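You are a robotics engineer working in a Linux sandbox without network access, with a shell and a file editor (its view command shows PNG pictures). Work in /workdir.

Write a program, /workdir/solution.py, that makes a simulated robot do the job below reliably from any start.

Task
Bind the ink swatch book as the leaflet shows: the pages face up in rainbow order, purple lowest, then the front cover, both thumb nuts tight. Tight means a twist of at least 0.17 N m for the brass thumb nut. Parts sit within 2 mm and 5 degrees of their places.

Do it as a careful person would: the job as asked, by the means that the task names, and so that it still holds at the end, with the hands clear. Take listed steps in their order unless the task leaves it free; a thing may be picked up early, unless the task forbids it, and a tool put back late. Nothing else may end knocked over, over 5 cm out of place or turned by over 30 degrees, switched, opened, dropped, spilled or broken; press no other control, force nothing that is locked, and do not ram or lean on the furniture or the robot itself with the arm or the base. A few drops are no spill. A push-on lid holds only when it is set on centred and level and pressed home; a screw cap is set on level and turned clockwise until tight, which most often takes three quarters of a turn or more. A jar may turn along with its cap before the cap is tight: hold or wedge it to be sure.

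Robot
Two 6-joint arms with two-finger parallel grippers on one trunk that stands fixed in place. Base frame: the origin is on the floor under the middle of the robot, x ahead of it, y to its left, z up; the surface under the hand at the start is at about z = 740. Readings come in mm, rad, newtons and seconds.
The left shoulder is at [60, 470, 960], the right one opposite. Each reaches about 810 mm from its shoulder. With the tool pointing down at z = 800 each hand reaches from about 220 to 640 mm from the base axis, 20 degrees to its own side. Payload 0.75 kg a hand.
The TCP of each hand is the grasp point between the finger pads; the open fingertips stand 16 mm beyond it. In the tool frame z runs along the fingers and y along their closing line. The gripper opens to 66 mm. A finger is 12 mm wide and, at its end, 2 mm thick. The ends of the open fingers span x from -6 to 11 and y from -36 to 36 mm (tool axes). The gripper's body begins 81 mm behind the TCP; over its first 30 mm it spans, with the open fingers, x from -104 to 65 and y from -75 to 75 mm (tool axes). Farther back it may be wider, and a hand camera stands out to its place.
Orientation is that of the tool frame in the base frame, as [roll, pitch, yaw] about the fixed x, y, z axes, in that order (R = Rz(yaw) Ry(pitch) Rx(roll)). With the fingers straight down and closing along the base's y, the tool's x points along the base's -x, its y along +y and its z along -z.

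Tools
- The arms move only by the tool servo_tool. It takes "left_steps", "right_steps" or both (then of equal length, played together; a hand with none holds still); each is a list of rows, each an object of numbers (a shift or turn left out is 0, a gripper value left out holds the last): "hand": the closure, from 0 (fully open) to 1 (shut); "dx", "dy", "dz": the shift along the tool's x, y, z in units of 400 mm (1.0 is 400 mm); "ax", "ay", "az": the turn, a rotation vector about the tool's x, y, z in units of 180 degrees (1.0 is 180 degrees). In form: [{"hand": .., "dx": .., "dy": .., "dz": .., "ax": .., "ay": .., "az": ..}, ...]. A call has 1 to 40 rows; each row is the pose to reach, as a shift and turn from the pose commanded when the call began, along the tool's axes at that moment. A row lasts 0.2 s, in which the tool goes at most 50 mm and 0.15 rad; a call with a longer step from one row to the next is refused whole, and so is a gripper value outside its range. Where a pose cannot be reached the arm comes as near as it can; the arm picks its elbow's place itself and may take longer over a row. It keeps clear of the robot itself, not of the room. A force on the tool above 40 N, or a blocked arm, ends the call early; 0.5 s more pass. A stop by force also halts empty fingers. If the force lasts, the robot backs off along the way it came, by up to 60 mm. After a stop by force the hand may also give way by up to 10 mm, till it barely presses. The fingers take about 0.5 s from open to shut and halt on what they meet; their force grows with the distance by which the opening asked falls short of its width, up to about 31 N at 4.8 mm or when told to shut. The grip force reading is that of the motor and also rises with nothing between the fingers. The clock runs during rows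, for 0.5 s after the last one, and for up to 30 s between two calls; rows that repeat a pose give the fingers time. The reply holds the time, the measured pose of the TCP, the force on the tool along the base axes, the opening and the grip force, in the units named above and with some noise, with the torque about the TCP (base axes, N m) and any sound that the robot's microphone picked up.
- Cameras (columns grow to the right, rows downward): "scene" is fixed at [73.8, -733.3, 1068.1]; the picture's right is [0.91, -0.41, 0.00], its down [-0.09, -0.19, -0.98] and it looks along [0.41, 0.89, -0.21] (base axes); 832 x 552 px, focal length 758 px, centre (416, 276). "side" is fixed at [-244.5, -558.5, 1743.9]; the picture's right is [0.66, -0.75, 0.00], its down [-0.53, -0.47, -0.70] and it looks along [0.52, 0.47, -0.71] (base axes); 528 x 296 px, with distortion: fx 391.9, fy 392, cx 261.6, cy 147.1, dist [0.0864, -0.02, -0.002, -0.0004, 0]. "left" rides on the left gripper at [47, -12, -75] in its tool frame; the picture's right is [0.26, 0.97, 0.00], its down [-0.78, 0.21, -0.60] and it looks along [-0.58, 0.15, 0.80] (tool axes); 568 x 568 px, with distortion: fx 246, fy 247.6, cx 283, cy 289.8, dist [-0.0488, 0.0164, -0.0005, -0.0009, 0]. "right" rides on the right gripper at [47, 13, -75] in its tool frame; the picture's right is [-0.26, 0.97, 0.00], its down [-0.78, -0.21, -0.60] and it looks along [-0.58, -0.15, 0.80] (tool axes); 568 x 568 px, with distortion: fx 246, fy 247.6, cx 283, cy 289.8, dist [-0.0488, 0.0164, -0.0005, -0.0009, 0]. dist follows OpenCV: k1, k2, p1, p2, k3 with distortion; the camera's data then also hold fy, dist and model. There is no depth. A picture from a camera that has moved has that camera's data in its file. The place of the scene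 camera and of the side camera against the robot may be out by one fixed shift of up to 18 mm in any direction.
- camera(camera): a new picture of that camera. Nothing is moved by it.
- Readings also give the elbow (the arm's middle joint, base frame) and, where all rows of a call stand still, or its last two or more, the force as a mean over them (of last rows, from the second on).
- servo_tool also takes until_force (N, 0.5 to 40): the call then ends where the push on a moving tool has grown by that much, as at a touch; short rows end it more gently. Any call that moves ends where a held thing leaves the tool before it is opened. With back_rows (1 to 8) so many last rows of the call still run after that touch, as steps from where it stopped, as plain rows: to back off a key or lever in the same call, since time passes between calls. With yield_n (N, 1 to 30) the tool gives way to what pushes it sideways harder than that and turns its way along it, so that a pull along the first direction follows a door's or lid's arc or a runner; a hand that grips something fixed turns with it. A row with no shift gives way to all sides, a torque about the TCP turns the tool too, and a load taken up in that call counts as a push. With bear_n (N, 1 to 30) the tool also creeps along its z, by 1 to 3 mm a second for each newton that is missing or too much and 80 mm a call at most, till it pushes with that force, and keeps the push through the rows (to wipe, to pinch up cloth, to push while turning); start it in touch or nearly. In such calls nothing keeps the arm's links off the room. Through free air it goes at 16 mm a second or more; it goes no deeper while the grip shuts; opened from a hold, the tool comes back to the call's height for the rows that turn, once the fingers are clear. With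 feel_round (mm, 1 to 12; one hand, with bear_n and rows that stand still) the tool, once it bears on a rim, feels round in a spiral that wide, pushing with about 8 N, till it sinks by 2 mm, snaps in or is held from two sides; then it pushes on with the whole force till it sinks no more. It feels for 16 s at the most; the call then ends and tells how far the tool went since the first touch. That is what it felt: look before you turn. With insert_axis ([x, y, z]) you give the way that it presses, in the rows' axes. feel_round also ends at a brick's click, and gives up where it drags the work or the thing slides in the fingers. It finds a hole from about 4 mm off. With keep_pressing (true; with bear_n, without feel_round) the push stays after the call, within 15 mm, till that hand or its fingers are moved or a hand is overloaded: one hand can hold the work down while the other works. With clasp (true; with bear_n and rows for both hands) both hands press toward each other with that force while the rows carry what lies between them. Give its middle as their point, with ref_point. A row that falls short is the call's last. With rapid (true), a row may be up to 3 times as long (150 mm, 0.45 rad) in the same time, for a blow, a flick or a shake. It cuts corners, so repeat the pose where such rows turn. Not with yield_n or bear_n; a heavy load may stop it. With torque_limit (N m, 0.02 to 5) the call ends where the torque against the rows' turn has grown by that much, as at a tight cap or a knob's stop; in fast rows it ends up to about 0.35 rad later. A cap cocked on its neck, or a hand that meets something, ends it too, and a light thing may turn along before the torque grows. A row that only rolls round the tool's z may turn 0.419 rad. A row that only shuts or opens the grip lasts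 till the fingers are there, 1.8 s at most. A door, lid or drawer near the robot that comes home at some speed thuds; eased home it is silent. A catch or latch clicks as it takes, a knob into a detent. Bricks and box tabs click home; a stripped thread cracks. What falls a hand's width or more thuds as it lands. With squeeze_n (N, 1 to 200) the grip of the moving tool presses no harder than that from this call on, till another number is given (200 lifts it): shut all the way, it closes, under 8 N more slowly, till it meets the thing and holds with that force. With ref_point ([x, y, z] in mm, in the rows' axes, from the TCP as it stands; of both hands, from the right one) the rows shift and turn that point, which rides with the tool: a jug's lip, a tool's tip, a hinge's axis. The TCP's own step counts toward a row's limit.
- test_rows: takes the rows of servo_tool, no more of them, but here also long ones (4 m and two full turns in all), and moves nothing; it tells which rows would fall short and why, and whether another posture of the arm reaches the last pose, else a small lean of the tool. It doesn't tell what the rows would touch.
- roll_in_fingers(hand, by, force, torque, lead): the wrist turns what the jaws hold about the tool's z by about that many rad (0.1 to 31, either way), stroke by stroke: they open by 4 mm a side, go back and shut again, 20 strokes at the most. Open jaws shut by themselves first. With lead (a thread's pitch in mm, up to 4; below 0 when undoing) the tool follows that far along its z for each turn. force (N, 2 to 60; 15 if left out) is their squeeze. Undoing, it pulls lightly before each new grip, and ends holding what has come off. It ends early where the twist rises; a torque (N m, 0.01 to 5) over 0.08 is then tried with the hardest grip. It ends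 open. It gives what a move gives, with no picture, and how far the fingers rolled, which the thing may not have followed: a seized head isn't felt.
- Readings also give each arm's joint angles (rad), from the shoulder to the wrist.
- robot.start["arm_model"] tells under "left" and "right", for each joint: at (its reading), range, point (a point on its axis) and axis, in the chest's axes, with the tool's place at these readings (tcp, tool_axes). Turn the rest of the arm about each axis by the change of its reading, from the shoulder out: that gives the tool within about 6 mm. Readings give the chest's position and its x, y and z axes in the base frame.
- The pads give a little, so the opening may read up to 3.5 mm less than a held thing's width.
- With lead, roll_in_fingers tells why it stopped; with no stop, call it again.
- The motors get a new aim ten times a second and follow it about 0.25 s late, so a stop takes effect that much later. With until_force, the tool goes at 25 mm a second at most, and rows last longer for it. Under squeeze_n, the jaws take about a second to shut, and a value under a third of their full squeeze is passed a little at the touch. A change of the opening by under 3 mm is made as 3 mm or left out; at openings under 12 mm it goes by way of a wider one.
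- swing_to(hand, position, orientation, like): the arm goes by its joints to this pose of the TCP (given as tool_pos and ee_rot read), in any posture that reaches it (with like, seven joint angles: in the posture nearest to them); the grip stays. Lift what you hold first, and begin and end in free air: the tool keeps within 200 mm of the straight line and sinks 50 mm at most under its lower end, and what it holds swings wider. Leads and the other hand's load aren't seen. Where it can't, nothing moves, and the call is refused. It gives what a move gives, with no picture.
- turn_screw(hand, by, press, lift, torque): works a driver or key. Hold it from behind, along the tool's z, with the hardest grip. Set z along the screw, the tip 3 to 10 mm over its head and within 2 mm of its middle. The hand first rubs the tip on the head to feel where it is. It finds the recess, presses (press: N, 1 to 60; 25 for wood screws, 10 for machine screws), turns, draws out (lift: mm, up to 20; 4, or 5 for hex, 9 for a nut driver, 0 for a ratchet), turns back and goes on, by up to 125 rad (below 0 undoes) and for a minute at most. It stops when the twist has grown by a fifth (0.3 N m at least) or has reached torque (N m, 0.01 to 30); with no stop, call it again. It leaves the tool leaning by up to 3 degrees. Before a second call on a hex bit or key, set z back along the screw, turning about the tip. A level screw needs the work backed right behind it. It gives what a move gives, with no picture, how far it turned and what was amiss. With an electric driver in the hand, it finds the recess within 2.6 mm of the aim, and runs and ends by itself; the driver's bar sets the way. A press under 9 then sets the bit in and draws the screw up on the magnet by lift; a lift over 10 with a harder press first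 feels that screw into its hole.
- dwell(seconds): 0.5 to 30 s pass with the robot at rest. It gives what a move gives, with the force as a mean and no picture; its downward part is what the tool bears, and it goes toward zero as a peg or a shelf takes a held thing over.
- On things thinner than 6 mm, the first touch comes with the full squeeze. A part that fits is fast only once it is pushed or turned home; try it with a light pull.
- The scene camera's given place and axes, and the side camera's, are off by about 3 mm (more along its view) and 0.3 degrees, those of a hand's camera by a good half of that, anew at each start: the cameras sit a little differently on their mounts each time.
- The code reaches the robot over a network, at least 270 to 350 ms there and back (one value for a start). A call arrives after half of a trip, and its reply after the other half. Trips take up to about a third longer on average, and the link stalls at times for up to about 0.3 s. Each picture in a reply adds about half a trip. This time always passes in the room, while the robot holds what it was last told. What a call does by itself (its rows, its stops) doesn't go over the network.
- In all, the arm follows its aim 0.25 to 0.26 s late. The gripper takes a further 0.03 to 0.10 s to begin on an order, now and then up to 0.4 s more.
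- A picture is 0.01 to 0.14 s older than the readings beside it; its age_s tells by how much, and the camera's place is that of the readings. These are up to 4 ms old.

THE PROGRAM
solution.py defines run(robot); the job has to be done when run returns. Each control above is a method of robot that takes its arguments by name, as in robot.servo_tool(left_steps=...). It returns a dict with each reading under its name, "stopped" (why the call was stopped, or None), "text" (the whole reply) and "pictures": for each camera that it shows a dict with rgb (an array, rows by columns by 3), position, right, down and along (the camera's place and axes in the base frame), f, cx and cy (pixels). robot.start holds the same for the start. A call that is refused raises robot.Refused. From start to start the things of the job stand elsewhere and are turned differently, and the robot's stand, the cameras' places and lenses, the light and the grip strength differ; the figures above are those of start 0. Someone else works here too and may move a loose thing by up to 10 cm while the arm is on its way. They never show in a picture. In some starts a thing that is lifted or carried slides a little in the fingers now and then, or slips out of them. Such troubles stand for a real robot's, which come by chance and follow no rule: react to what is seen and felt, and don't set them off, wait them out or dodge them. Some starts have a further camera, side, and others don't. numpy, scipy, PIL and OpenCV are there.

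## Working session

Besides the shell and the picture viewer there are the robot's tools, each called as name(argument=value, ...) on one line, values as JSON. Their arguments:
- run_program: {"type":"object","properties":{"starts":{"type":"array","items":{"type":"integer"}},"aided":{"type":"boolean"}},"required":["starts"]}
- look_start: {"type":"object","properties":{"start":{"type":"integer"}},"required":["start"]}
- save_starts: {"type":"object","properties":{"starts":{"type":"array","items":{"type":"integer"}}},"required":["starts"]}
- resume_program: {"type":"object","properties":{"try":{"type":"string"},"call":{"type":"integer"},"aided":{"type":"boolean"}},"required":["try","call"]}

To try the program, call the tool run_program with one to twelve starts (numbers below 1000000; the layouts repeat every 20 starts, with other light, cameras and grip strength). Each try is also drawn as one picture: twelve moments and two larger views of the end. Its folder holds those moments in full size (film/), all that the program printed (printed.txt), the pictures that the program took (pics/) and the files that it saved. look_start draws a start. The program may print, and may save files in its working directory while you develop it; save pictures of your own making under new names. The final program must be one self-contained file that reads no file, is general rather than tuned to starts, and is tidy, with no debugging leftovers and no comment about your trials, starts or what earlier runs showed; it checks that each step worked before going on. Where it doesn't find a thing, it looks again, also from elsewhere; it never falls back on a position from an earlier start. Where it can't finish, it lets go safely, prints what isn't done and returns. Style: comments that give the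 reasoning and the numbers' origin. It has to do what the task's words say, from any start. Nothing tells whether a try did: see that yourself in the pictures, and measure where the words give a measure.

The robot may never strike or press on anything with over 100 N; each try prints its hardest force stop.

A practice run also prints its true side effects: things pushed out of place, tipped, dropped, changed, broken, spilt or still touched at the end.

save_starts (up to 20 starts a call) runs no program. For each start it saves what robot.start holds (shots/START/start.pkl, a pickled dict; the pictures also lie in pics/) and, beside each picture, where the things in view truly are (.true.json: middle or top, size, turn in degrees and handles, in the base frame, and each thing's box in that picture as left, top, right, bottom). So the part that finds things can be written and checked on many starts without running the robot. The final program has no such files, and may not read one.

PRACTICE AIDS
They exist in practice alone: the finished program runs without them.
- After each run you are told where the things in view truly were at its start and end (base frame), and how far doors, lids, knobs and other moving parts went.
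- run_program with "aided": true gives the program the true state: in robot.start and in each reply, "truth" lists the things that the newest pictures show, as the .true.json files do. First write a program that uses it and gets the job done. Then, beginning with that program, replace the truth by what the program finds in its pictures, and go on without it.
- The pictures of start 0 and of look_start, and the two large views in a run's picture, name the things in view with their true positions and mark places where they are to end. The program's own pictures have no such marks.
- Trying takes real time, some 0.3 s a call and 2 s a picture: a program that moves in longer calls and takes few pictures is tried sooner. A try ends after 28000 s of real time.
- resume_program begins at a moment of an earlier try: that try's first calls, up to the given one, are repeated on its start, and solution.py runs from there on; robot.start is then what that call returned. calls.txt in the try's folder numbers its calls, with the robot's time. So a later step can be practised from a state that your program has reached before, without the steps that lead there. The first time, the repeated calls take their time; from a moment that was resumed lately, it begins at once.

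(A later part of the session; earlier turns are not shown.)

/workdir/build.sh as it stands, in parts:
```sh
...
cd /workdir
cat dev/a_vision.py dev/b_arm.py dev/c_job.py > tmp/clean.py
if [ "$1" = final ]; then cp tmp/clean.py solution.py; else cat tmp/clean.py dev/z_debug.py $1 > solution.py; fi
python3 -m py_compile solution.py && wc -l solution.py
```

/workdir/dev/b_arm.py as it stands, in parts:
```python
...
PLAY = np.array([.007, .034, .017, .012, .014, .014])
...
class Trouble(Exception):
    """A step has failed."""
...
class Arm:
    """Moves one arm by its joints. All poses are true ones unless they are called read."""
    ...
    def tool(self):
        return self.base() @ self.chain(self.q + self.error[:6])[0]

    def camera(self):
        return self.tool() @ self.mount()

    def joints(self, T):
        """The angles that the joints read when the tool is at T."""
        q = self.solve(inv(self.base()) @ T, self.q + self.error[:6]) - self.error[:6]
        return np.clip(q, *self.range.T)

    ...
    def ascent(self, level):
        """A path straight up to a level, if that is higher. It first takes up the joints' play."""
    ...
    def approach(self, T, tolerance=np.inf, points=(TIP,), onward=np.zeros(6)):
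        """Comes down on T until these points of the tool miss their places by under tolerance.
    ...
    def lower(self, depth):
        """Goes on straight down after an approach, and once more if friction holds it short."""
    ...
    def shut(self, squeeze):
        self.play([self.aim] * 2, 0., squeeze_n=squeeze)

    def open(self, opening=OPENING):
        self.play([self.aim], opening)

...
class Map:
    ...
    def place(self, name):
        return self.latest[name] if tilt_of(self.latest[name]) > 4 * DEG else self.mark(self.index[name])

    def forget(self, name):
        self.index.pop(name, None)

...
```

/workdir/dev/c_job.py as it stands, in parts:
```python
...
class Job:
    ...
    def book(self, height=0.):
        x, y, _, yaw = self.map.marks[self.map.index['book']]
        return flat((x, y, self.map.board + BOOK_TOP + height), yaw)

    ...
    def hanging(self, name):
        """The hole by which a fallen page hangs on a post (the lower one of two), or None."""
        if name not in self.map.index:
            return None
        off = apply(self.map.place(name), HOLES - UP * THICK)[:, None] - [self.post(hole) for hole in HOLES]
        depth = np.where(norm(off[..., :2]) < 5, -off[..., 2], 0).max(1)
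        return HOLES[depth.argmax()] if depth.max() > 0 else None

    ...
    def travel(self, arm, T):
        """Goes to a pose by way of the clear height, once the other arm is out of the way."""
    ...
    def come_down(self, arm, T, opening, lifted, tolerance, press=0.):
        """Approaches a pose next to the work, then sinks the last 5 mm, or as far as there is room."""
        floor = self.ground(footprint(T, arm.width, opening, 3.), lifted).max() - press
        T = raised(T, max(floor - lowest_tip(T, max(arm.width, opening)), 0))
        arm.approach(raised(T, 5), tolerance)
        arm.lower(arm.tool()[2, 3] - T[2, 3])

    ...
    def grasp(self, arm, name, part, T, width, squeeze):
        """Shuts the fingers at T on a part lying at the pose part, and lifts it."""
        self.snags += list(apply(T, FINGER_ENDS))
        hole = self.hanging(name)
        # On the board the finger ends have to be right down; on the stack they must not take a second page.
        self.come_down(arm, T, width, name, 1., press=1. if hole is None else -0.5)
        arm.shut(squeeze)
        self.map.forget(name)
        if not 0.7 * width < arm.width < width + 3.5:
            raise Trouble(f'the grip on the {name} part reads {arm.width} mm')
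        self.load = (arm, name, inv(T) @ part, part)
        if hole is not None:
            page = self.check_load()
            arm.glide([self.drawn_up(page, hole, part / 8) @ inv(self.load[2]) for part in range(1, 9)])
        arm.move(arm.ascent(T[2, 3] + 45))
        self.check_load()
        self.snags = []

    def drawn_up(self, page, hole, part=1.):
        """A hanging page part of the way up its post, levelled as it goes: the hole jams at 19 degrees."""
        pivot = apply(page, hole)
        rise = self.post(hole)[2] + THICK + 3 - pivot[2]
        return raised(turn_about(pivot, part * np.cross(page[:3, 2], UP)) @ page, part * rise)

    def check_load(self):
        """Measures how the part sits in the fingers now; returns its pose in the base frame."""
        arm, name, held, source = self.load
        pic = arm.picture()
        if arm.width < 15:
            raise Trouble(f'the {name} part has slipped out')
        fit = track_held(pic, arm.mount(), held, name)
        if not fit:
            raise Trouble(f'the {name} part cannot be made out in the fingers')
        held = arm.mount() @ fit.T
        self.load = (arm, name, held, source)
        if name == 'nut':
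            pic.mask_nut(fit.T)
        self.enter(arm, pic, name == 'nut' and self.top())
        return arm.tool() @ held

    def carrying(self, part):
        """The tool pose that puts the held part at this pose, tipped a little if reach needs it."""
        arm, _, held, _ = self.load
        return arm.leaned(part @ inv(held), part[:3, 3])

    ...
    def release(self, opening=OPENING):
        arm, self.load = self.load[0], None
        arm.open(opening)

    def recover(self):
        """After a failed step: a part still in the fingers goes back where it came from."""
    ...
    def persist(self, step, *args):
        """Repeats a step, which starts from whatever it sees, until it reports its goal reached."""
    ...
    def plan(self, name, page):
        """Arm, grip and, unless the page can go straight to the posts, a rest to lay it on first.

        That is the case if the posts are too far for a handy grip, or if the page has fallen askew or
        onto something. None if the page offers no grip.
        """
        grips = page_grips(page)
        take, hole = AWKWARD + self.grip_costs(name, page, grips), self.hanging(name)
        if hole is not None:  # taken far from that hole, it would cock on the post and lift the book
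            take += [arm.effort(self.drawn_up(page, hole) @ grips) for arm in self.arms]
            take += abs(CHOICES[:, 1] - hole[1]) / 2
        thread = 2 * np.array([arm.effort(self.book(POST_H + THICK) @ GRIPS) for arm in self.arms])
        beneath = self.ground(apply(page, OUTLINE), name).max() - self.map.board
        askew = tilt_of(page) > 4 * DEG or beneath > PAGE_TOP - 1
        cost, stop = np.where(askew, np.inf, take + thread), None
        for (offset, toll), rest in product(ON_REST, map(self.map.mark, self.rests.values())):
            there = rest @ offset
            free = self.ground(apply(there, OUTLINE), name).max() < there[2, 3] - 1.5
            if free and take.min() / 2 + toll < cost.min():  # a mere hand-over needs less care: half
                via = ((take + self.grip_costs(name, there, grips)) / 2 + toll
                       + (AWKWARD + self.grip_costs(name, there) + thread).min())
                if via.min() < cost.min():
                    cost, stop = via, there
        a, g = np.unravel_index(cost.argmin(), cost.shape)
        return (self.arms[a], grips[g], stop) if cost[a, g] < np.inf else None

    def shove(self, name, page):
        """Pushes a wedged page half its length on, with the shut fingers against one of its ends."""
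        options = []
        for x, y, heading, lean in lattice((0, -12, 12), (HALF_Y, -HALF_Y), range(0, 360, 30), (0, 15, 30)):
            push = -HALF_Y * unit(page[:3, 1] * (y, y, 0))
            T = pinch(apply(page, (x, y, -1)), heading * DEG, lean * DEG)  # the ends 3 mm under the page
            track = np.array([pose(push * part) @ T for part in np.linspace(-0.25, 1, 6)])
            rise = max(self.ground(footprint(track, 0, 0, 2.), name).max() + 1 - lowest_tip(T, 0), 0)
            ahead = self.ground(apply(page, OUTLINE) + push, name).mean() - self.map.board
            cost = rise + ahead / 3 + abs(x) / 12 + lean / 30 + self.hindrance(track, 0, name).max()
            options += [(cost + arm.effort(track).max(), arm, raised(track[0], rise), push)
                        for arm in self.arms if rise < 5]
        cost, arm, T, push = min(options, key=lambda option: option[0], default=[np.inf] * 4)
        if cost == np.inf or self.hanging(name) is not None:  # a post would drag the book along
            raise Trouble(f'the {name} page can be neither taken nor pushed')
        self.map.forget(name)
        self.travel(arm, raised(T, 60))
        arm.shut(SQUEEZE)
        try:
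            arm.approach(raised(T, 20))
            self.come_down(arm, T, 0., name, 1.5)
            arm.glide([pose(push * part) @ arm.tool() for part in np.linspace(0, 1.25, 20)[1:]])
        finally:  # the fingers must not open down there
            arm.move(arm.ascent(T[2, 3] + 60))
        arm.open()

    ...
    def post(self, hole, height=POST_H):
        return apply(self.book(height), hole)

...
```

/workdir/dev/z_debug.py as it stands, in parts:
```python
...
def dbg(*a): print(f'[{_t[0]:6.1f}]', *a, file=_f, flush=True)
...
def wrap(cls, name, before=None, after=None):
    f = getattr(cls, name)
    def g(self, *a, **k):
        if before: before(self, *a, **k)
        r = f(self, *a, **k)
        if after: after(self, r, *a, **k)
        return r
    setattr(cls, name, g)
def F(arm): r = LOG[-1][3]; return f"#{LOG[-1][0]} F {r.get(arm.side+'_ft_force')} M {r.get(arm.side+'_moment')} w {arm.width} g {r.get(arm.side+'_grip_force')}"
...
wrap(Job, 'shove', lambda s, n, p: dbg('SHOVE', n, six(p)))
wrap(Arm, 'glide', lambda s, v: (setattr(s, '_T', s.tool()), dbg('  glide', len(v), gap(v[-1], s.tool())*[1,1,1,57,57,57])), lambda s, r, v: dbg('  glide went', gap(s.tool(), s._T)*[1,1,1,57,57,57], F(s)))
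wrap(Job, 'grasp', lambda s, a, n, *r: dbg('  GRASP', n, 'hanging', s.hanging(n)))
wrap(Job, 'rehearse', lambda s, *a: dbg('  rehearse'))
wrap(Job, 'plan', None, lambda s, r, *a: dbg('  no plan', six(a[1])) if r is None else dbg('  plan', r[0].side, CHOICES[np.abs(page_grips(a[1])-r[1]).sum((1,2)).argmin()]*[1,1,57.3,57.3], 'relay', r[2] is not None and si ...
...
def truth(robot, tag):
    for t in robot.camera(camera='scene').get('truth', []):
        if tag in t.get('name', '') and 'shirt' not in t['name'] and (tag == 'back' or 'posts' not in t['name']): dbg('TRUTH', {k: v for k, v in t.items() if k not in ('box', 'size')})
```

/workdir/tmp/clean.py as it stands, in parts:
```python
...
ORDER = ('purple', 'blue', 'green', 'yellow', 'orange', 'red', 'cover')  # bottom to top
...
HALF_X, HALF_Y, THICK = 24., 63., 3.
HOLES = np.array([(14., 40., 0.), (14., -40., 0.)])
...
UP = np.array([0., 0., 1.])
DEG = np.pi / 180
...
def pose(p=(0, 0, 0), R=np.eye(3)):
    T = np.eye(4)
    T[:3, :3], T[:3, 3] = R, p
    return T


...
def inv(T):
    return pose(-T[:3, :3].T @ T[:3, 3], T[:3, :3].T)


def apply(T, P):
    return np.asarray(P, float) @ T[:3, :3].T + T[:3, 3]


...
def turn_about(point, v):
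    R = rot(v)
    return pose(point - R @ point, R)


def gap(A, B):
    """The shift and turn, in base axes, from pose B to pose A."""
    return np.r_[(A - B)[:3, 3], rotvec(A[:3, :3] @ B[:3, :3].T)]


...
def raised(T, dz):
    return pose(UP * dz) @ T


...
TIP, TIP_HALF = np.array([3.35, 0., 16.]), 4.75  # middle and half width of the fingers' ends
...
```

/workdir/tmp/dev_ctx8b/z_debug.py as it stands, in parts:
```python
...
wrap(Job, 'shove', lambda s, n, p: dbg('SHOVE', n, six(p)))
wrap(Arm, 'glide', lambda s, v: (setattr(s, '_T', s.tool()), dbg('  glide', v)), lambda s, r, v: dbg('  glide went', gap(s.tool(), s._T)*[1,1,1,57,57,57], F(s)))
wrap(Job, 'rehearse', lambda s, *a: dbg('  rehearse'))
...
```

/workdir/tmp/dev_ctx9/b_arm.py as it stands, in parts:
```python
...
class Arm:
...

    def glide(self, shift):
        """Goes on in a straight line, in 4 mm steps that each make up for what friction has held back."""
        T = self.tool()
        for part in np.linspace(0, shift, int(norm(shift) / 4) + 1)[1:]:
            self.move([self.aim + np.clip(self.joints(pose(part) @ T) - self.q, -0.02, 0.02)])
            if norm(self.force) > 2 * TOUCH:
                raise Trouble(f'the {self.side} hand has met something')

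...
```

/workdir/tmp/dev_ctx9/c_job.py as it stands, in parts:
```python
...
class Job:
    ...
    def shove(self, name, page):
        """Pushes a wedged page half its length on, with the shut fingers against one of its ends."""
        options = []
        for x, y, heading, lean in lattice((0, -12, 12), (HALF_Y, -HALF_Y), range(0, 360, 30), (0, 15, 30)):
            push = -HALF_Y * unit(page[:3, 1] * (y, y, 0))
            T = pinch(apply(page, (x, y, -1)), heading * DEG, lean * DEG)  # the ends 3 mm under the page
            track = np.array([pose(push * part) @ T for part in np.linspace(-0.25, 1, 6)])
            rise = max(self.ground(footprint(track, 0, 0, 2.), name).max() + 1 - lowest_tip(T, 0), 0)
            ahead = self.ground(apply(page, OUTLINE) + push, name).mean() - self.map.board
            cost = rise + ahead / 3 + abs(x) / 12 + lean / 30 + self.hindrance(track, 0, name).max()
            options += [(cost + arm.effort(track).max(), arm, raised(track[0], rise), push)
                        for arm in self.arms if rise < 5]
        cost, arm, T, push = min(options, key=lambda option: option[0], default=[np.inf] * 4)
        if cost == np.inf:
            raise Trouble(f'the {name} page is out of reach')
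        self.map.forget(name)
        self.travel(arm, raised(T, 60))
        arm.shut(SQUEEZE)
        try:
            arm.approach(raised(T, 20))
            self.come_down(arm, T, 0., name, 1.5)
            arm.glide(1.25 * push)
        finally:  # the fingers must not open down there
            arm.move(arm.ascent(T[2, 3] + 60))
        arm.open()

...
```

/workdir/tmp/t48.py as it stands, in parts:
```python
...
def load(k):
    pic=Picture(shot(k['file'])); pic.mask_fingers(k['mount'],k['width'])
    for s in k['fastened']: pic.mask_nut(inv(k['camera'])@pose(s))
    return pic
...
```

```bash
cd /workdir && cp dev/c_job.py tmp/c_job_hang1.py && cp tmp/dev_ctx9/b_arm.py dev/b_arm.py && python3 - <<'E'
p='dev/b_arm.py'; s=open(p).read()
s=s.replace('''    def glide(self, shift):''','''    def lag_along(self, poses):
        """Runs through poses in free air; returns how far each joint then trails its command."""
        path = np.array([self.joints(T) for T in poses])
        self.move(list(path + self.lag + PLAY * np.clip((path[-1] - path[0]) / 0.004, -1, 1))
                  + [])
        self.move([self.aim])
        return self.aim - self.q

    def glide(self, shift):''')
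s=s.replace('''        self.move(list(path + self.lag + PLAY * np.clip((path[-1] - path[0]) / 0.004, -1, 1))
                  + [])
        self.move([self.aim])
''','''        path += self.lag + PLAY * np.clip((path[-1] - path[0]) / 0.004, -1, 1)
        self.move([*path, path[-1]])
''')
open(p,'w').write(s)
p='dev/c_job.py'; s=open(p).read()
a=s.index("        hole = self.hanging(name)\n        # On the board"); b=s.index("    def check_load(self):")
s=s[:a]+'''        hole = self.hanging(name)
        if hole is not None:  # a post has to be left within a millimetre, or the light book comes along
            way = self.way_up(part, hole)
            lag = arm.lag_along([raised(P @ inv(part) @ T, 22) for P in way])
        # On the board the finger ends have to be right down; on the stack they must not take a second page.
        self.come_down(arm, T, width, name, 1., press=1. if hole is None else -1.2)
        arm.shut(squeeze)
        self.map.forget(name)
        if not 0.7 * width < arm.width < width + (3.5 if hole is None else 0.7):
            raise Trouble(f'the grip on the {name} part reads {arm.width} mm')
        self.load = (arm, name, inv(T) @ part, part)
        if hole is not None:
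            self.check_load()
            arm.move([arm.joints(P @ inv(self.load[2])) + lag for P in way])
        arm.move(arm.ascent(T[2, 3] + 45))
        self.check_load()
        self.snags = []

    def way_up(self, page, hole):
        """The poses of a hanging page up and off its post, levelled as it goes: holes jam at 19 degrees."""
        pivot = apply(page, hole)
        rise = self.post(hole)[2] + THICK + 7 - pivot[2]
        return [raised(turn_about(pivot, part * np.cross(page[:3, 2], UP)) @ page, part * rise)
                for part in np.linspace(0, 1, 9)]

'''+s[b:]
s=s.replace("self.drawn_up(page, hole) @ grips","self.way_up(page, hole)[-1] @ grips")
s=s.replace("            arm.glide([pose(push * part) @ arm.tool() for part in np.linspace(0, 1.25, 20)[1:]])\n","            arm.glide(1.25 * push)\n")
open(p,'w').write(s)
p='dev/z_debug.py'; s=open(p).read()
s=s.replace("dbg('  glide', len(v), gap(v[-1], s.tool())*[1,1,1,57,57,57]))","dbg('  glide', v))")
s=s.replace("wrap(Job, 'rehearse'","wrap(Arm, 'lag_along', None, lambda s, r, v: dbg('  lag_along', r*1e3, 'dq', (s.joints(v[-1])-s.joints(v[0]))*1e3, 'miss', gap(s.tool(), v[-1])*[1,1,1,57,57,57], F(s)))\nwrap(Job, 'rehearse'")
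open(p,'w').write(s)
E
cat > dev/x11.py <<'E'
class Abort(BaseException): pass
def _run(robot):
    j = Job(robot); j.persist(j.seek_book)
    seed = int(abs(robot.start['left_tool_pos'][0] * 10)) % 4
    cases = [[(7, 0), (-15, 1), (30, 0), (9, 1)], [(12, 1), (-6, 0), (-30, 1), (8, 0)], [(-8, 1), (20, 0), (6, 1), (-9, 0)], [(-20, 0), (8, 0), (-6, 1), (15, 1)]][seed]
    todo = dict(zip(ORDER, cases))
    orig = Job.slide_on
    def book_truth():
        for t in robot.camera(camera='scene').get('truth', []):
            if 'back cover' in t['name']:
                dbg('BOOK', t['centre'], t['yaw'], t['tilt'], t['foot_top_z'])
                if t['foot_top_z'][1] > 799.5: raise Abort
    def sabotage(s, height, holes, place):
        name = s.load[1]
        if name not in todo: return orig(s, height, holes, place)
        th, k = todo.pop(name); arm = s.load[0]; dbg('SABOTAGE', name, th, k)
        at = lambda: turn_about(s.post(HOLES[k]), UP * th * DEG) @ pose((0, 0, height)) @ place()
        s.travel(arm, s.carrying(raised(at(), 35))); arm.approach(s.carrying(raised(at(), 13))); s.check_load()
        arm.approach(s.carrying(raised(at(), 2.5)), 0.9, apply(s.load[2], holes[k:k + 1]))
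        arm.lower(apply(arm.tool() @ s.load[2], holes)[:, 2].max() - place()[2, 3] + 1.5)
        s.release(); arm.move(arm.ascent(arm.tool()[2, 3] + 45))
        s.lost[name] = [s.book()[:3, 3]]
        truth(robot, name)
        raise Trouble('sabotage')
    Job.slide_on = sabotage
    wrap(Job, 'put_down', None, lambda *a: book_truth())
    def no_search(s): dbg('BOOK LOST'); raise Abort
    Job.seek_book = no_search
    # the lift in single rows would change it, so only its end is logged
    move = Arm.move
    def logged(s, path):
        T = s.tool(); move(s, path)
        if sys._getframe(1).f_code.co_name == 'grasp' and len(path) == 9:
            dbg('  LIFT tip went', apply(s.tool(), TIP) - apply(T, TIP), 'q-path', (s.q - s.aim) * 1e3, F(s))
    Arm.move = logged
    try:
        for name in ORDER[:4]:
            j.persist(j.bind, name); print('Done', name); book_truth()
    except j.failures as t: print('gave up', t); j.recover()
    except Abort: print('book displaced')
E
awk 'length>110{print FILENAME": "FNR}' dev/[abc]_*.py; diff tmp/dev_ctx9/b_arm.py dev/b_arm.py; ./build.sh dev/x11.py
```

```text
219a220,226
>     def lag_along(self, poses):
>         """Runs through poses in free air; returns how far each joint then trails its command."""
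>         path = np.array([self.joints(T) for T in poses])
>         path += self.lag + PLAY * np.clip((path[-1] - path[0]) / 0.004, -1, 1)
>         self.move([*path, path[-1]])
>         return self.aim - self.q
> 
1737 solution.py
```

run_program(starts=[17,0,2,7], aided=true)

```text
start 17: the program ran to its end; ended at 517 s after 254 calls; force stops 0; side effects: sb blue is still touched; picture: runs/044_start17/film.png
truly, at the start (base frame, mm): purple swatch page middle [366.0, -155.0, 761.0], turned -90.0 degrees; blue swatch page middle [454.0, 225.0, 761.0], turned -90.0 degrees; green swatch page middle [278.0, -155.0, 761.0], turned -90.0 degrees; yellow swatch page middle [278.0, 225.0, 761.0], turned -90.0 degrees; orange swatch page middle [454.0, -155.0, 761.0], turned -90.0 degrees; red swatch page middle [366.0, 225.0, 761.0], turned -90.0 degrees; front cover middle [462.0, 35.0, 761.0], turned -90.0 degrees; brass thumb nut middle [282.0, 75.0, 757.0], turned -90.0 degrees; brass thumb nut middle [282.0, -5.0, 757.0], turned -90.0 degrees; back cover with posts middle [370.0, 35.0, 780.0], turned -90.0 degrees; swatch book board middle [370.0, 35.0, 753.0], turned -90.0 degrees; leaflet middle [625.0, -95.0, 873.0], turned -88.0 degrees; leaf-stamped t-shirt middle [398.0, -406.0, 770.0], its own corners (two of the hem, then the upper outer ends) [[417.0, -358.0, 742.0], [412.0, -423.0, 741.0], [415.0, -490.0, 741.0], [359.0, -344.0, 741.0]], the middle of its top edge [387.0, -459.0, 767.0], 21% lying open
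truly, at the end (base frame, mm): purple swatch page middle [364.0, 36.0, 769.0], turned -93.0 degrees; blue swatch page middle [364.0, 35.0, 773.0], turned -92.0 degrees; green swatch page middle [361.0, 33.0, 789.0], turned -85.0 degrees; yellow swatch page middle [278.0, 225.0, 761.0], turned -90.0 degrees; orange swatch page middle [454.0, -155.0, 761.0], turned -90.0 degrees; red swatch page middle [366.0, 225.0, 761.0], turned -90.0 degrees; front cover middle [462.0, 35.0, 761.0], turned -90.0 degrees; brass thumb nut middle [282.0, 75.0, 757.0], turned -90.0 degrees; brass thumb nut middle [282.0, -5.0, 757.0], turned -90.0 degrees; back cover with posts middle [368.0, 35.0, 782.0], turned -92.0 degrees; swatch book board middle [370.0, 35.0, 753.0], turned -90.0 degrees; leaf-stamped t-shirt middle [398.0, -406.0, 770.0], its own corners (two of the hem, then the upper outer ends) [[417.0, -358.0, 742.0], [412.0, -423.0, 741.0], [415.0, -490.0, 741.0], [359.0, -344.0, 741.0]], the middle of its top edge [387.0, -459.0, 767.0], 21% lying open; leaflet middle [625.0, -95.0, 873.0], turned -88.0 degrees; folded yellow t-shirt middle [350.0, -715.0, 771.0], turned -89.0 degrees; folded yellow t-shirt middle [360.0, -711.0, 750.0], turned -91.0 degrees
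Trying again: sabotage
Done purple
Trying again: sabotage
Done blue
Trying again: sabotage
Trying again: the green part cannot be made out in the fingers
book displaced

start 0: the program ran to its end; ended at 288 s after 119 calls; force stops 0; side effects: none; picture: runs/044_start0/film.png
truly, at the start (base frame, mm): purple swatch page middle [416.0, -155.0, 761.0], turned -90.0 degrees; blue swatch page middle [504.0, 225.0, 761.0], turned -90.0 degrees; green swatch page middle [328.0, -155.0, 761.0], turned -90.0 degrees; yellow swatch page middle [328.0, 225.0, 761.0], turned -90.0 degrees; orange swatch page middle [504.0, -155.0, 761.0], turned -90.0 degrees; red swatch page middle [416.0, 225.0, 761.0], turned -90.0 degrees; front cover middle [512.0, 35.0, 761.0], turned -90.0 degrees; brass thumb nut middle [332.0, 75.0, 757.0], turned -90.0 degrees; brass thumb nut middle [332.0, -5.0, 757.0], turned -90.0 degrees; back cover with posts middle [420.0, 35.0, 780.0], turned -90.0 degrees; leaf-stamped t-shirt middle [448.0, -406.0, 770.0], its own corners (two of the hem, then the upper outer ends) [[467.0, -358.0, 742.0], [462.0, -423.0, 741.0], [465.0, -490.0, 741.0], [409.0, -344.0, 741.0]], the middle of its top edge [437.0, -459.0, 767.0], 21% lying open; swatch book board middle [420.0, 35.0, 753.0], turned -90.0 degrees; leaflet middle [696.0, -10.0, 873.0], turned -90.0 degrees
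truly, at the end (base frame, mm): purple swatch page middle [460.0, 56.0, 770.0], turned -28.0 degrees; blue swatch page middle [504.0, 226.0, 761.0], turned -90.0 degrees; green swatch page middle [328.0, -154.0, 761.0], turned -90.0 degrees; yellow swatch page middle [328.0, 226.0, 761.0], turned -90.0 degrees; orange swatch page middle [504.0, -153.0, 761.0], turned -90.0 degrees; red swatch page middle [416.0, 226.0, 761.0], turned -90.0 degrees; front cover middle [512.0, 36.0, 761.0], turned -90.0 degrees; brass thumb nut middle [332.0, 76.0, 757.0], turned -90.0 degrees; brass thumb nut middle [332.0, -4.0, 757.0], turned -90.0 degrees; back cover with posts middle [437.0, 48.0, 784.0], turned -65.0 degrees; swatch book board middle [420.0, 36.0, 753.0], turned -90.0 degrees; leaflet middle [696.0, -10.0, 873.0], turned -90.0 degrees
Trying again: sabotage
Trying again: the grip on the purple part reads 19.2 mm
Trying again: the grip on the purple part reads 15.1 mm
Trying again: the grip on the purple part reads 49.6 mm
Trying again: the grip on the purple part reads 49.6 mm
Trying again: the right arm stopped: stopped in row 5 (right hand): the held thing left the tool; the commanded pose is now the measured one
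book displaced

start 2: the program ran to its end; ended at 211 s after 99 calls; force stops 0; side effects: none; picture: runs/044_start2/film.png
truly, at the start (base frame, mm): purple swatch page middle [416.0, -55.0, 761.0], turned -90.0 degrees; blue swatch page middle [504.0, 325.0, 761.0], turned -90.0 degrees; green swatch page middle [328.0, -55.0, 761.0], turned -90.0 degrees; yellow swatch page middle [328.0, 325.0, 761.0], turned -90.0 degrees; orange swatch page middle [504.0, -55.0, 761.0], turned -90.0 degrees; red swatch page middle [416.0, 325.0, 761.0], turned -90.0 degrees; front cover middle [512.0, 135.0, 761.0], turned -90.0 degrees; brass thumb nut middle [332.0, 187.0, 757.0], turned 69.0 degrees; brass thumb nut middle [332.0, 95.0, 757.0], turned -90.0 degrees; back cover with posts middle [420.0, 135.0, 780.0], turned -90.0 degrees; swatch book board middle [420.0, 135.0, 753.0], turned -90.0 degrees; leaflet middle [688.0, 79.0, 873.0], turned -91.0 degrees; leaf-stamped t-shirt middle [448.0, -306.0, 770.0], its own corners (two of the hem, then the upper outer ends) [[467.0, -258.0, 742.0], [462.0, -323.0, 741.0], [465.0, -390.0, 741.0], [409.0, -244.0, 741.0]], the middle of its top edge [437.0, -359.0, 767.0], 21% lying open
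truly, at the end (base frame, mm): purple swatch page middle [413.0, -46.0, 761.0], turned -70.0 degrees; blue swatch page middle [504.0, 325.0, 761.0], turned -90.0 degrees; green swatch page middle [328.0, -55.0, 761.0], turned -90.0 degrees; yellow swatch page middle [328.0, 325.0, 761.0], turned -90.0 degrees; orange swatch page middle [504.0, -55.0, 761.0], turned -90.0 degrees; red swatch page middle [416.0, 325.0, 761.0], turned -90.0 degrees; front cover middle [512.0, 135.0, 761.0], turned -90.0 degrees; brass thumb nut middle [332.0, 187.0, 757.0], turned 69.0 degrees; brass thumb nut middle [332.0, 95.0, 757.0], turned -90.0 degrees; back cover with posts middle [422.0, 135.0, 782.0], turned -89.0 degrees; swatch book board middle [420.0, 135.0, 753.0], turned -90.0 degrees; leaf-stamped t-shirt middle [448.0, -306.0, 770.0], its own corners (two of the hem, then the upper outer ends) [[467.0, -258.0, 742.0], [462.0, -323.0, 741.0], [465.0, -390.0, 741.0], [409.0, -244.0, 741.0]], the middle of its top edge [437.0, -359.0, 767.0], 21% lying open; folded yellow t-shirt middle [400.0, -615.0, 771.0], turned -89.0 degrees; leaflet middle [688.0, 79.0, 873.0], turned -91.0 degrees; folded yellow t-shirt middle [410.0, -610.0, 750.0], turned -91.0 degrees
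Trying again: sabotage
Trying again: the grip on the purple part reads 49.0 mm
Trying again: the grip on the purple part reads 48.7 mm
Trying again: the grip on the purple part reads 0.0 mm
book displaced

start 7: the program ran to its end; ended at 570 s after 306 calls; force stops 0; side effects: none; picture: runs/044_start7/film.png
truly, at the start (base frame, mm): purple swatch page middle [516.0, -105.0, 761.0], turned -90.0 degrees; blue swatch page middle [604.0, 275.0, 761.0], turned -90.0 degrees; green swatch page middle [428.0, -105.0, 761.0], turned -90.0 degrees; yellow swatch page middle [428.0, 275.0, 761.0], turned -90.0 degrees; orange swatch page middle [604.0, -105.0, 761.0], turned -90.0 degrees; red swatch page middle [516.0, 275.0, 761.0], turned -90.0 degrees; front cover middle [612.0, 85.0, 761.0], turned -90.0 degrees; brass thumb nut middle [412.0, 139.0, 757.0], turned 38.0 degrees; brass thumb nut middle [421.0, 57.0, 757.0], turned 71.0 degrees; back cover with posts middle [520.0, 85.0, 780.0], turned -90.0 degrees; swatch book board middle [520.0, 85.0, 753.0], turned -90.0 degrees; leaf-stamped t-shirt middle [548.0, -356.0, 770.0], its own corners (two of the hem, then the upper outer ends) [[567.0, -307.0, 742.0], [562.0, -373.0, 741.0], [565.0, -440.0, 741.0], [509.0, -293.0, 741.0]], the middle of its top edge [537.0, -409.0, 767.0], 21% lying open
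truly, at the end (base frame, mm): purple swatch page middle [495.0, 87.0, 769.0], turned -109.0 degrees; blue swatch page middle [603.0, 277.0, 761.0], turned -90.0 degrees; green swatch page middle [603.0, 276.0, 764.0], turned -90.0 degrees; yellow swatch page middle [425.0, 279.0, 761.0], turned -90.0 degrees; orange swatch page middle [600.0, -101.0, 761.0], turned -90.0 degrees; red swatch page middle [513.0, 279.0, 761.0], turned -90.0 degrees; front cover middle [608.0, 88.0, 761.0], turned -90.0 degrees; brass thumb nut middle [408.0, 143.0, 757.0], turned 38.0 degrees; brass thumb nut middle [413.0, 63.0, 757.0], turned 72.0 degrees; swatch book board middle [516.0, 89.0, 753.0], turned -90.0 degrees; back cover with posts middle [500.0, 85.0, 782.0], turned -109.0 degrees; leaf-stamped t-shirt middle [548.0, -356.0, 770.0], its own corners (two of the hem, then the upper outer ends) [[567.0, -307.0, 742.0], [562.0, -373.0, 741.0], [565.0, -440.0, 741.0], [509.0, -293.0, 741.0]], the middle of its top edge [537.0, -409.0, 767.0], 21% lying open; leaflet middle [795.0, 36.0, 873.0], turned -85.0 degrees; folded yellow t-shirt middle [500.0, -664.0, 771.0], turned -89.0 degrees; folded yellow t-shirt middle [510.0, -660.0, 750.0], turned -91.0 degrees
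Trying again: sabotage
Done purple
Trying again: sabotage
Done blue
Trying again: sabotage
Trying again: the left arm stopped: stopped in row 4 (left hand): the held thing left the tool; the commanded pose is now the measured one
book displaced
```

```bash
cd /workdir; for s in 17 0 2 7; do echo ==== $s; grep  "SABOT\|TRUTH\|BOOK\| plan\|GRASP.*\[1\|LIFT\|lag_along\|RECOVER" -A0 runs/044_start$s/dbg.txt | grep -v "^--\|sabotage" | cut -c1-200; done
```

```text
==== 17
[   7.6]   plan right [-1.  0.  6.  0.] relay False
[  45.6] SABOTAGE purple -8 1
[  66.5] TRUTH {'name': 'purple swatch page', 'centre': [372.0, 36.0, 787.0], 'yaw': -99.0, 'tilt': 18, 'foot_top_z': [766.0, 808.0]}
[  76.6]   plan right [ -1. -32.   0.   0.] relay [ 376.72 -153.4   762.63] yaw 0.6 tilt [0. 0.]
[  92.1]   lag_along [ 4.85  3.49  2.33 -4.04 -0.2   4.79] dq [  54.81  188.62 -505.85 -203.27  586.36  166.85] miss [ -1.45  -3.92 -18.6   -1.75   0.96  -0.22] #45 F [-3.9, -5.5, -0.2] M [0.1, -0.01,
[ 103.9]   LIFT tip went [-1.15 -1.69 30.39] q-path [-1.67 -5.81  4.88 -1.27 -4.48  3.22] #51 F [-3.7, -4.8, 0.0] M [0.06, 0.01, -0.01] w 47.7 g 9.5
[ 122.8] BOOK [369.0, 35.0, 780.0] -90.0 0 [762.0, 799.0]
[ 126.8]   plan right [-1. -8.  6.  0.] relay False
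[ 197.3] BOOK [370.0, 35.0, 780.0] -90.0 0 [762.0, 799.0]
[ 197.3]   plan left [1. 0. 0. 0.] relay False
[ 239.5] SABOTAGE blue 20 0
[ 260.7] TRUTH {'name': 'blue swatch page', 'centre': [383.0, 33.0, 790.0], 'yaw': -68.0, 'tilt': 20, 'foot_top_z': [769.0, 811.0]}
[ 265.7]   plan left [ 1. 40.  0.  0.] relay [455.93 229.28 762.75] yaw 0.9 tilt [0. 0.]
[ 272.6]   GRASP blue hanging [14. 40.  0.]
[ 276.2]   lag_along [ 3.94 14.42 -5.12 -7.71  1.23  4.25] dq [ 135.57   31.12 -147.31 -404.01  261.24  318.03] miss [ -1.06   4.2  -14.27   1.92   0.65   0.32] #140 F [-2.2, 5.1, -0.1] M [-0.11, -0.0
[ 295.2]   LIFT tip went [ 3.22  2.53 26.38] q-path [ -3.6  -13.07   3.71   8.88  -0.36  -4.36] #147 F [-2.4, 4.4, 0.8] M [-0.11, -0.02, -0.01] w 44.6 g 9.8
[ 314.9] BOOK [370.0, 36.0, 780.0] -90.0 0 [762.0, 799.0]
[ 318.8]   plan left [1. 0. 0. 0.] relay False
[ 406.3] BOOK [370.0, 36.0, 780.0] -90.0 0 [762.0, 799.0]
[ 406.3]   plan right [-1. 12. 12.  0.] relay False
[ 446.6] SABOTAGE green 6 1
[ 463.1] TRUTH {'name': 'green swatch page', 'centre': [364.0, 34.0, 787.0], 'yaw': -84.0, 'tilt': 23, 'foot_top_z': [769.0, 805.0]}
[ 473.5]   plan left [  1. -40.   3.  -5.] relay [462.51 226.16 763.74] yaw 17.7 tilt [0. 0.]
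[ 486.5]   lag_along [ -5.21  15.83 -13.4    3.4    8.5   -6.13] dq [-129.38  118.02 -291.13  379.19  287.55 -161.54] miss [ -2.38   4.77 -18.26   1.2    1.54  -0.15] #241 F [-5.4, 5.9, -0.5] M [-0.07
[ 499.3] RECOVER <run_path>.Trouble: the green part cannot be made out in the fingers
[ 516.2] BOOK [368.0, 35.0, 782.0] -92.0 2 [762.0, 802.0]
==== 0
[   6.6]   plan right [ -1. -12.  12.   0.] relay False
[  47.0] SABOTAGE purple 7 0
[  71.9] TRUTH {'name': 'purple swatch page', 'centre': [420.0, 35.0, 787.0], 'yaw': -84.0, 'tilt': 18, 'foot_top_z': [766.0, 808.0]}
[  81.8]   plan left [ 1. 40. 24.  9.] relay [ 421.5  -140.43  764.03] yaw 20.5 tilt [0. 0.]
[  90.7]   GRASP purple hanging [14. 40.  0.]
[  94.1]   lag_along [  2.73 -22.78  -6.    -5.27   1.64   5.07] dq [  86.5   -46.16 -201.36 -564.56  168.17  621.12] miss [ 3.24 -2.8   3.27  0.11 -0.49 -0.08] #46 F [2.2, -2.1, -0.5] M [-0.01, 0.09,
[ 115.1] RECOVER <run_path>.Trouble: the grip on the purple part reads 19.2 mm
[ 123.9]   plan left [ 1. 40. 24.  9.] relay [ 421.15 -139.98  763.51] yaw 20.6 tilt [0. 0.]
[ 133.1]   GRASP purple hanging [14. 40.  0.]
[ 136.5]   lag_along [  4.69 -25.62  -9.14 -12.78   1.69  12.73] dq [  82.33  -45.37 -205.49 -584.53  177.28  646.21] miss [ 1.91 -1.01  1.77  0.03 -0.09 -0.07] #61 F [-0.6, 0.8, -2.2] M [-0.04, -0.09
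[ 146.8] RECOVER <run_path>.Trouble: the grip on the purple part reads 15.1 mm
[ 154.9]   plan right [-1. 40. 36. -9.] relay [ 420.81 -139.6   763.07] yaw 20.7 tilt [0. 0.]
[ 167.5]   GRASP purple hanging [14. 40.  0.]
[ 171.2]   lag_along [ -4.01 -42.94  14.26  24.02  -5.74 -14.27] dq [ -78.84 -220.6   423.03  408.23 -337.55 -325.16] miss [  1.59  -5.29 -12.35  -0.8   -0.01  -0.59] #74 F [3.0, 3.9, -0.7] M [-0.04, 
[ 181.6] RECOVER <run_path>.Trouble: the grip on the purple part reads 49.6 mm
[ 193.0]   plan right [-1. 40. 36. -9.] relay [ 420.67 -139.73  763.18] yaw 20.7 tilt [0. 0.]
[ 205.7]   GRASP purple hanging [14. 40.  0.]
[ 209.2]   lag_along [ -3.74 -45.03  17.03  23.43 -10.72 -18.25] dq [ -77.97 -218.06  419.53  409.58 -339.75 -327.25] miss [  1.59  -5.53 -13.48  -0.85   0.36  -0.56] #88 F [4.6, 5.2, -0.7] M [-0.06, 
[ 226.8] RECOVER <run_path>.Trouble: the grip on the purple part reads 49.6 mm
[ 238.1]   plan right [-1. 24. 36. -5.] relay [ 429.   -162.25  763.18] yaw 20.7 tilt [0. 0.]
[ 250.5]   GRASP purple hanging [14. 40.  0.]
[ 254.1]   lag_along [ -2.86 -44.74  17.25  19.81  -9.16 -13.66] dq [ -83.67 -209.44  416.34  397.02 -317.96 -326.09] miss [  2.02  -5.11 -11.66  -0.46   0.28  -0.81] #104 F [5.0, 4.5, -1.8] M [-0.06,
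[ 272.7] RECOVER <run_path>.Trouble: the right arm stopped: stopped in row 5 (right hand): the held thing left the tool; the commanded pose is now the measured one
[ 287.8] BOOK [437.0, 48.0, 784.0] -65.0 4 [763.0, 806.0]
==== 2
[   7.5]   plan left [ 1. 16. 18.  0.] relay False
[  50.8] SABOTAGE purple 12 1
[  68.1] TRUTH {'name': 'purple swatch page', 'centre': [409.0, 131.0, 767.0], 'yaw': -78.0, 'tilt': 0, 'foot_top_z': [766.0, 769.0]}
[  73.5]   plan left [  1. -32.  24.   0.] relay [424.17 -43.42 766.35] yaw -0.8 tilt [0. 0.]
[  85.2]   lag_along [ -0.34 -30.56   0.75   8.14  -2.98  -5.15] dq [ -0.46 -78.36 -22.5  -54.98  91.36  69.45] miss [ 0.76  1.62 -2.67  0.73  0.6   0.31] #44 F [-1.3, 0.4, -2.0] M [-0.04, -0.13, 0.04
[  99.0] RECOVER <run_path>.Trouble: the grip on the purple part reads 49.0 mm
[ 105.6]   plan left [  1. -32.  24.   0.] relay [424.11 -43.29 766.22] yaw -0.9 tilt [0. 0.]
[ 117.3]   lag_along [  0.45 -25.68  -8.11   9.5    3.19  -5.17] dq [ -0.48 -77.81 -22.43 -53.93  90.16  69.3 ] miss [ 0.32  3.03 -2.99  0.79  0.42  0.31] #57 F [0.3, 0.3, -1.6] M [-0.05, -0.04, 0.04]
[ 127.3] RECOVER <run_path>.Trouble: the grip on the purple part reads 48.7 mm
[ 134.1]   plan left [  1. -20.  18.   5.] relay [420.03 -43.91 766.06] yaw 19.1 tilt [0. 0.]
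[ 146.0]   lag_along [  0.23 -30.91  -8.04   4.69   7.57  -1.39] dq [ -0.5  -73.15 -25.33 -30.4   91.87  46.59] miss [ 0.81  2.81 -4.65  0.76  0.43  0.5 ] #69 F [0.0, -1.0, -2.3] M [-0.04, -0.1, 0.07]
[ 161.7] RECOVER <run_path>.Trouble: the grip on the purple part reads 0.0 mm
[ 168.4]   plan left [  1. -24.  18.   0.] relay [419.89 -43.73 766.15] yaw 19.2 tilt [0. 0.]
[ 179.6]   lag_along [ -1.87 -29.79  -5.88   6.54   1.24  -5.36] dq [ -0.53 -74.88 -25.4    1.91 100.27  -2.8 ] miss [-0.57  0.24 -2.25  0.24  0.54 -0.14] #83 F [0.0, 0.1, -2.0] M [-0.05, -0.1, -0.01]
[ 190.6]   LIFT tip went [ 1.41  0.87 38.68] q-path [-2.5  33.67  4.91 -5.9  -2.28  2.51] #89 F [-0.1, -0.6, -2.2] M [-0.07, -0.06, 0.0] w 47.3 g 9.9
[ 209.9] BOOK [422.0, 135.0, 782.0] -89.0 2 [762.0, 802.0]
==== 7
[   6.7]   plan right [-1. -4.  9.  0.] relay [512.16 -88.72 762.69] yaw 21.9 tilt [0. 0.]
[  41.6] BOOK [520.0, 85.0, 780.0] -90.0 0 [762.0, 799.0]
[  45.3]   plan left [ 1. 40. 30.  0.] relay False
[  92.4] SABOTAGE purple -20 0
[ 112.7] TRUTH {'name': 'purple swatch page', 'centre': [504.0, 93.0, 767.0], 'yaw': -110.0, 'tilt': 0, 'foot_top_z': [766.0, 769.0]}
[ 119.0]   plan left [ 1. 40. 30.  0.] relay [515.54 -92.81 765.59] yaw 20.0 tilt [0. 0.]
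[ 128.0]   GRASP purple hanging [14. 40.  0.]
[ 131.5]   lag_along [ -2.88 -39.35  -5.56  -6.04   3.36   4.64] dq [  0.03 -61.55 -24.67 -16.45  73.17  48.55] miss [-1.47  2.33 -7.27  0.75  0.71  0.23] #65 F [-0.5, 0.5, -1.6] M [-0.04, -0.06, 0.04
[ 146.1]   LIFT tip went [-1.01  0.6  42.14] q-path [ 1.82 39.77  2.04  6.44  3.04 -2.01] #72 F [-1.3, -0.3, -2.0] M [-0.04, -0.03, 0.02] w 47.6 g 10.2
[ 161.5] BOOK [521.0, 85.0, 780.0] -90.0 0 [762.0, 799.0]
[ 165.2]   plan left [ 1. 36. 33.  0.] relay False
[ 235.0] BOOK [520.0, 85.0, 780.0] -90.0 0 [762.0, 799.0]
[ 235.0]   plan left [1. 8. 9. 0.] relay False
[ 256.5] SABOTAGE blue 8 0
[ 273.6] TRUTH {'name': 'blue swatch page', 'centre': [522.0, 85.0, 789.0], 'yaw': -82.0, 'tilt': 17, 'foot_top_z': [769.0, 808.0]}
[ 278.9]   plan left [ 1. 40.  0.  0.] relay [608.11 276.87 767.63] yaw 0.0 tilt [0. 0.]
[ 288.3]   GRASP blue hanging [14. 40.  0.]
[ 291.7]   lag_along [ 3.75  3.1   4.75 -7.64 -9.19  2.35] dq [  86.5   120.9  -370.46 -278.97  400.28  209.22] miss [ -3.87   4.11 -18.27   1.86   1.54   0.49] #152 F [-6.7, 5.1, 0.2] M [-0.05, -0.09
[ 302.9]   LIFT tip went [ 1.09  2.71 31.87] q-path [-3.85 -5.77  0.77  5.44  2.72 -7.82] #158 F [-5.9, 4.8, -0.4] M [-0.03, -0.04, 0.0] w 47.7 g 9.5
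[ 321.2] BOOK [520.0, 85.0, 780.0] -90.0 0 [762.0, 799.0]
[ 324.8]   plan left [1. 4. 9. 0.] relay False
[ 393.9] BOOK [520.0, 85.0, 780.0] -90.0 0 [762.0, 799.0]
[ 393.9]   plan left [ 1. 20. 30.  0.] relay False
[ 424.8] SABOTAGE green -6 1
[ 445.1] TRUTH {'name': 'green swatch page', 'centre': [521.0, 85.0, 790.0], 'yaw': -95.0, 'tilt': 15, 'foot_top_z': [772.0, 808.0]}
[ 451.2]   plan left [  1. -40.  27.  -5.] relay [606.31 278.57 767.94] yaw -0.0 tilt [0. 0.]
[ 463.4]   lag_along [ -0.57 -40.34  12.64  -1.21  -5.99  -0.52] dq [ -72.14 -180.48  317.54  275.79 -243.45 -204.32] miss [  0.49   5.12 -12.19   0.09   0.54   0.23] #242 F [5.4, -4.3, 0.3] M [0.06, 
[ 478.8] RECOVER <run_path>.Trouble: the left arm stopped: stopped in row 4 (left hand): the held thing left the tool; the commanded pose is now the measured one
[ 492.3]   no plan [461.93  80.62 771.6 ] yaw 11.8 tilt [ -3.7  -19.46]
[ 496.4]   no plan [461.88  80.17 771.7 ] yaw 11.8 tilt [ -4.51 -18.41]
[ 538.4]   plan left [ 1. 12.  0.  0.] relay [606.25 278.58 767.4 ] yaw -0.1 tilt [0. 0.]
[ 569.3] BOOK [500.0, 85.0, 782.0] -109.0 2 [762.0, 803.0]
```

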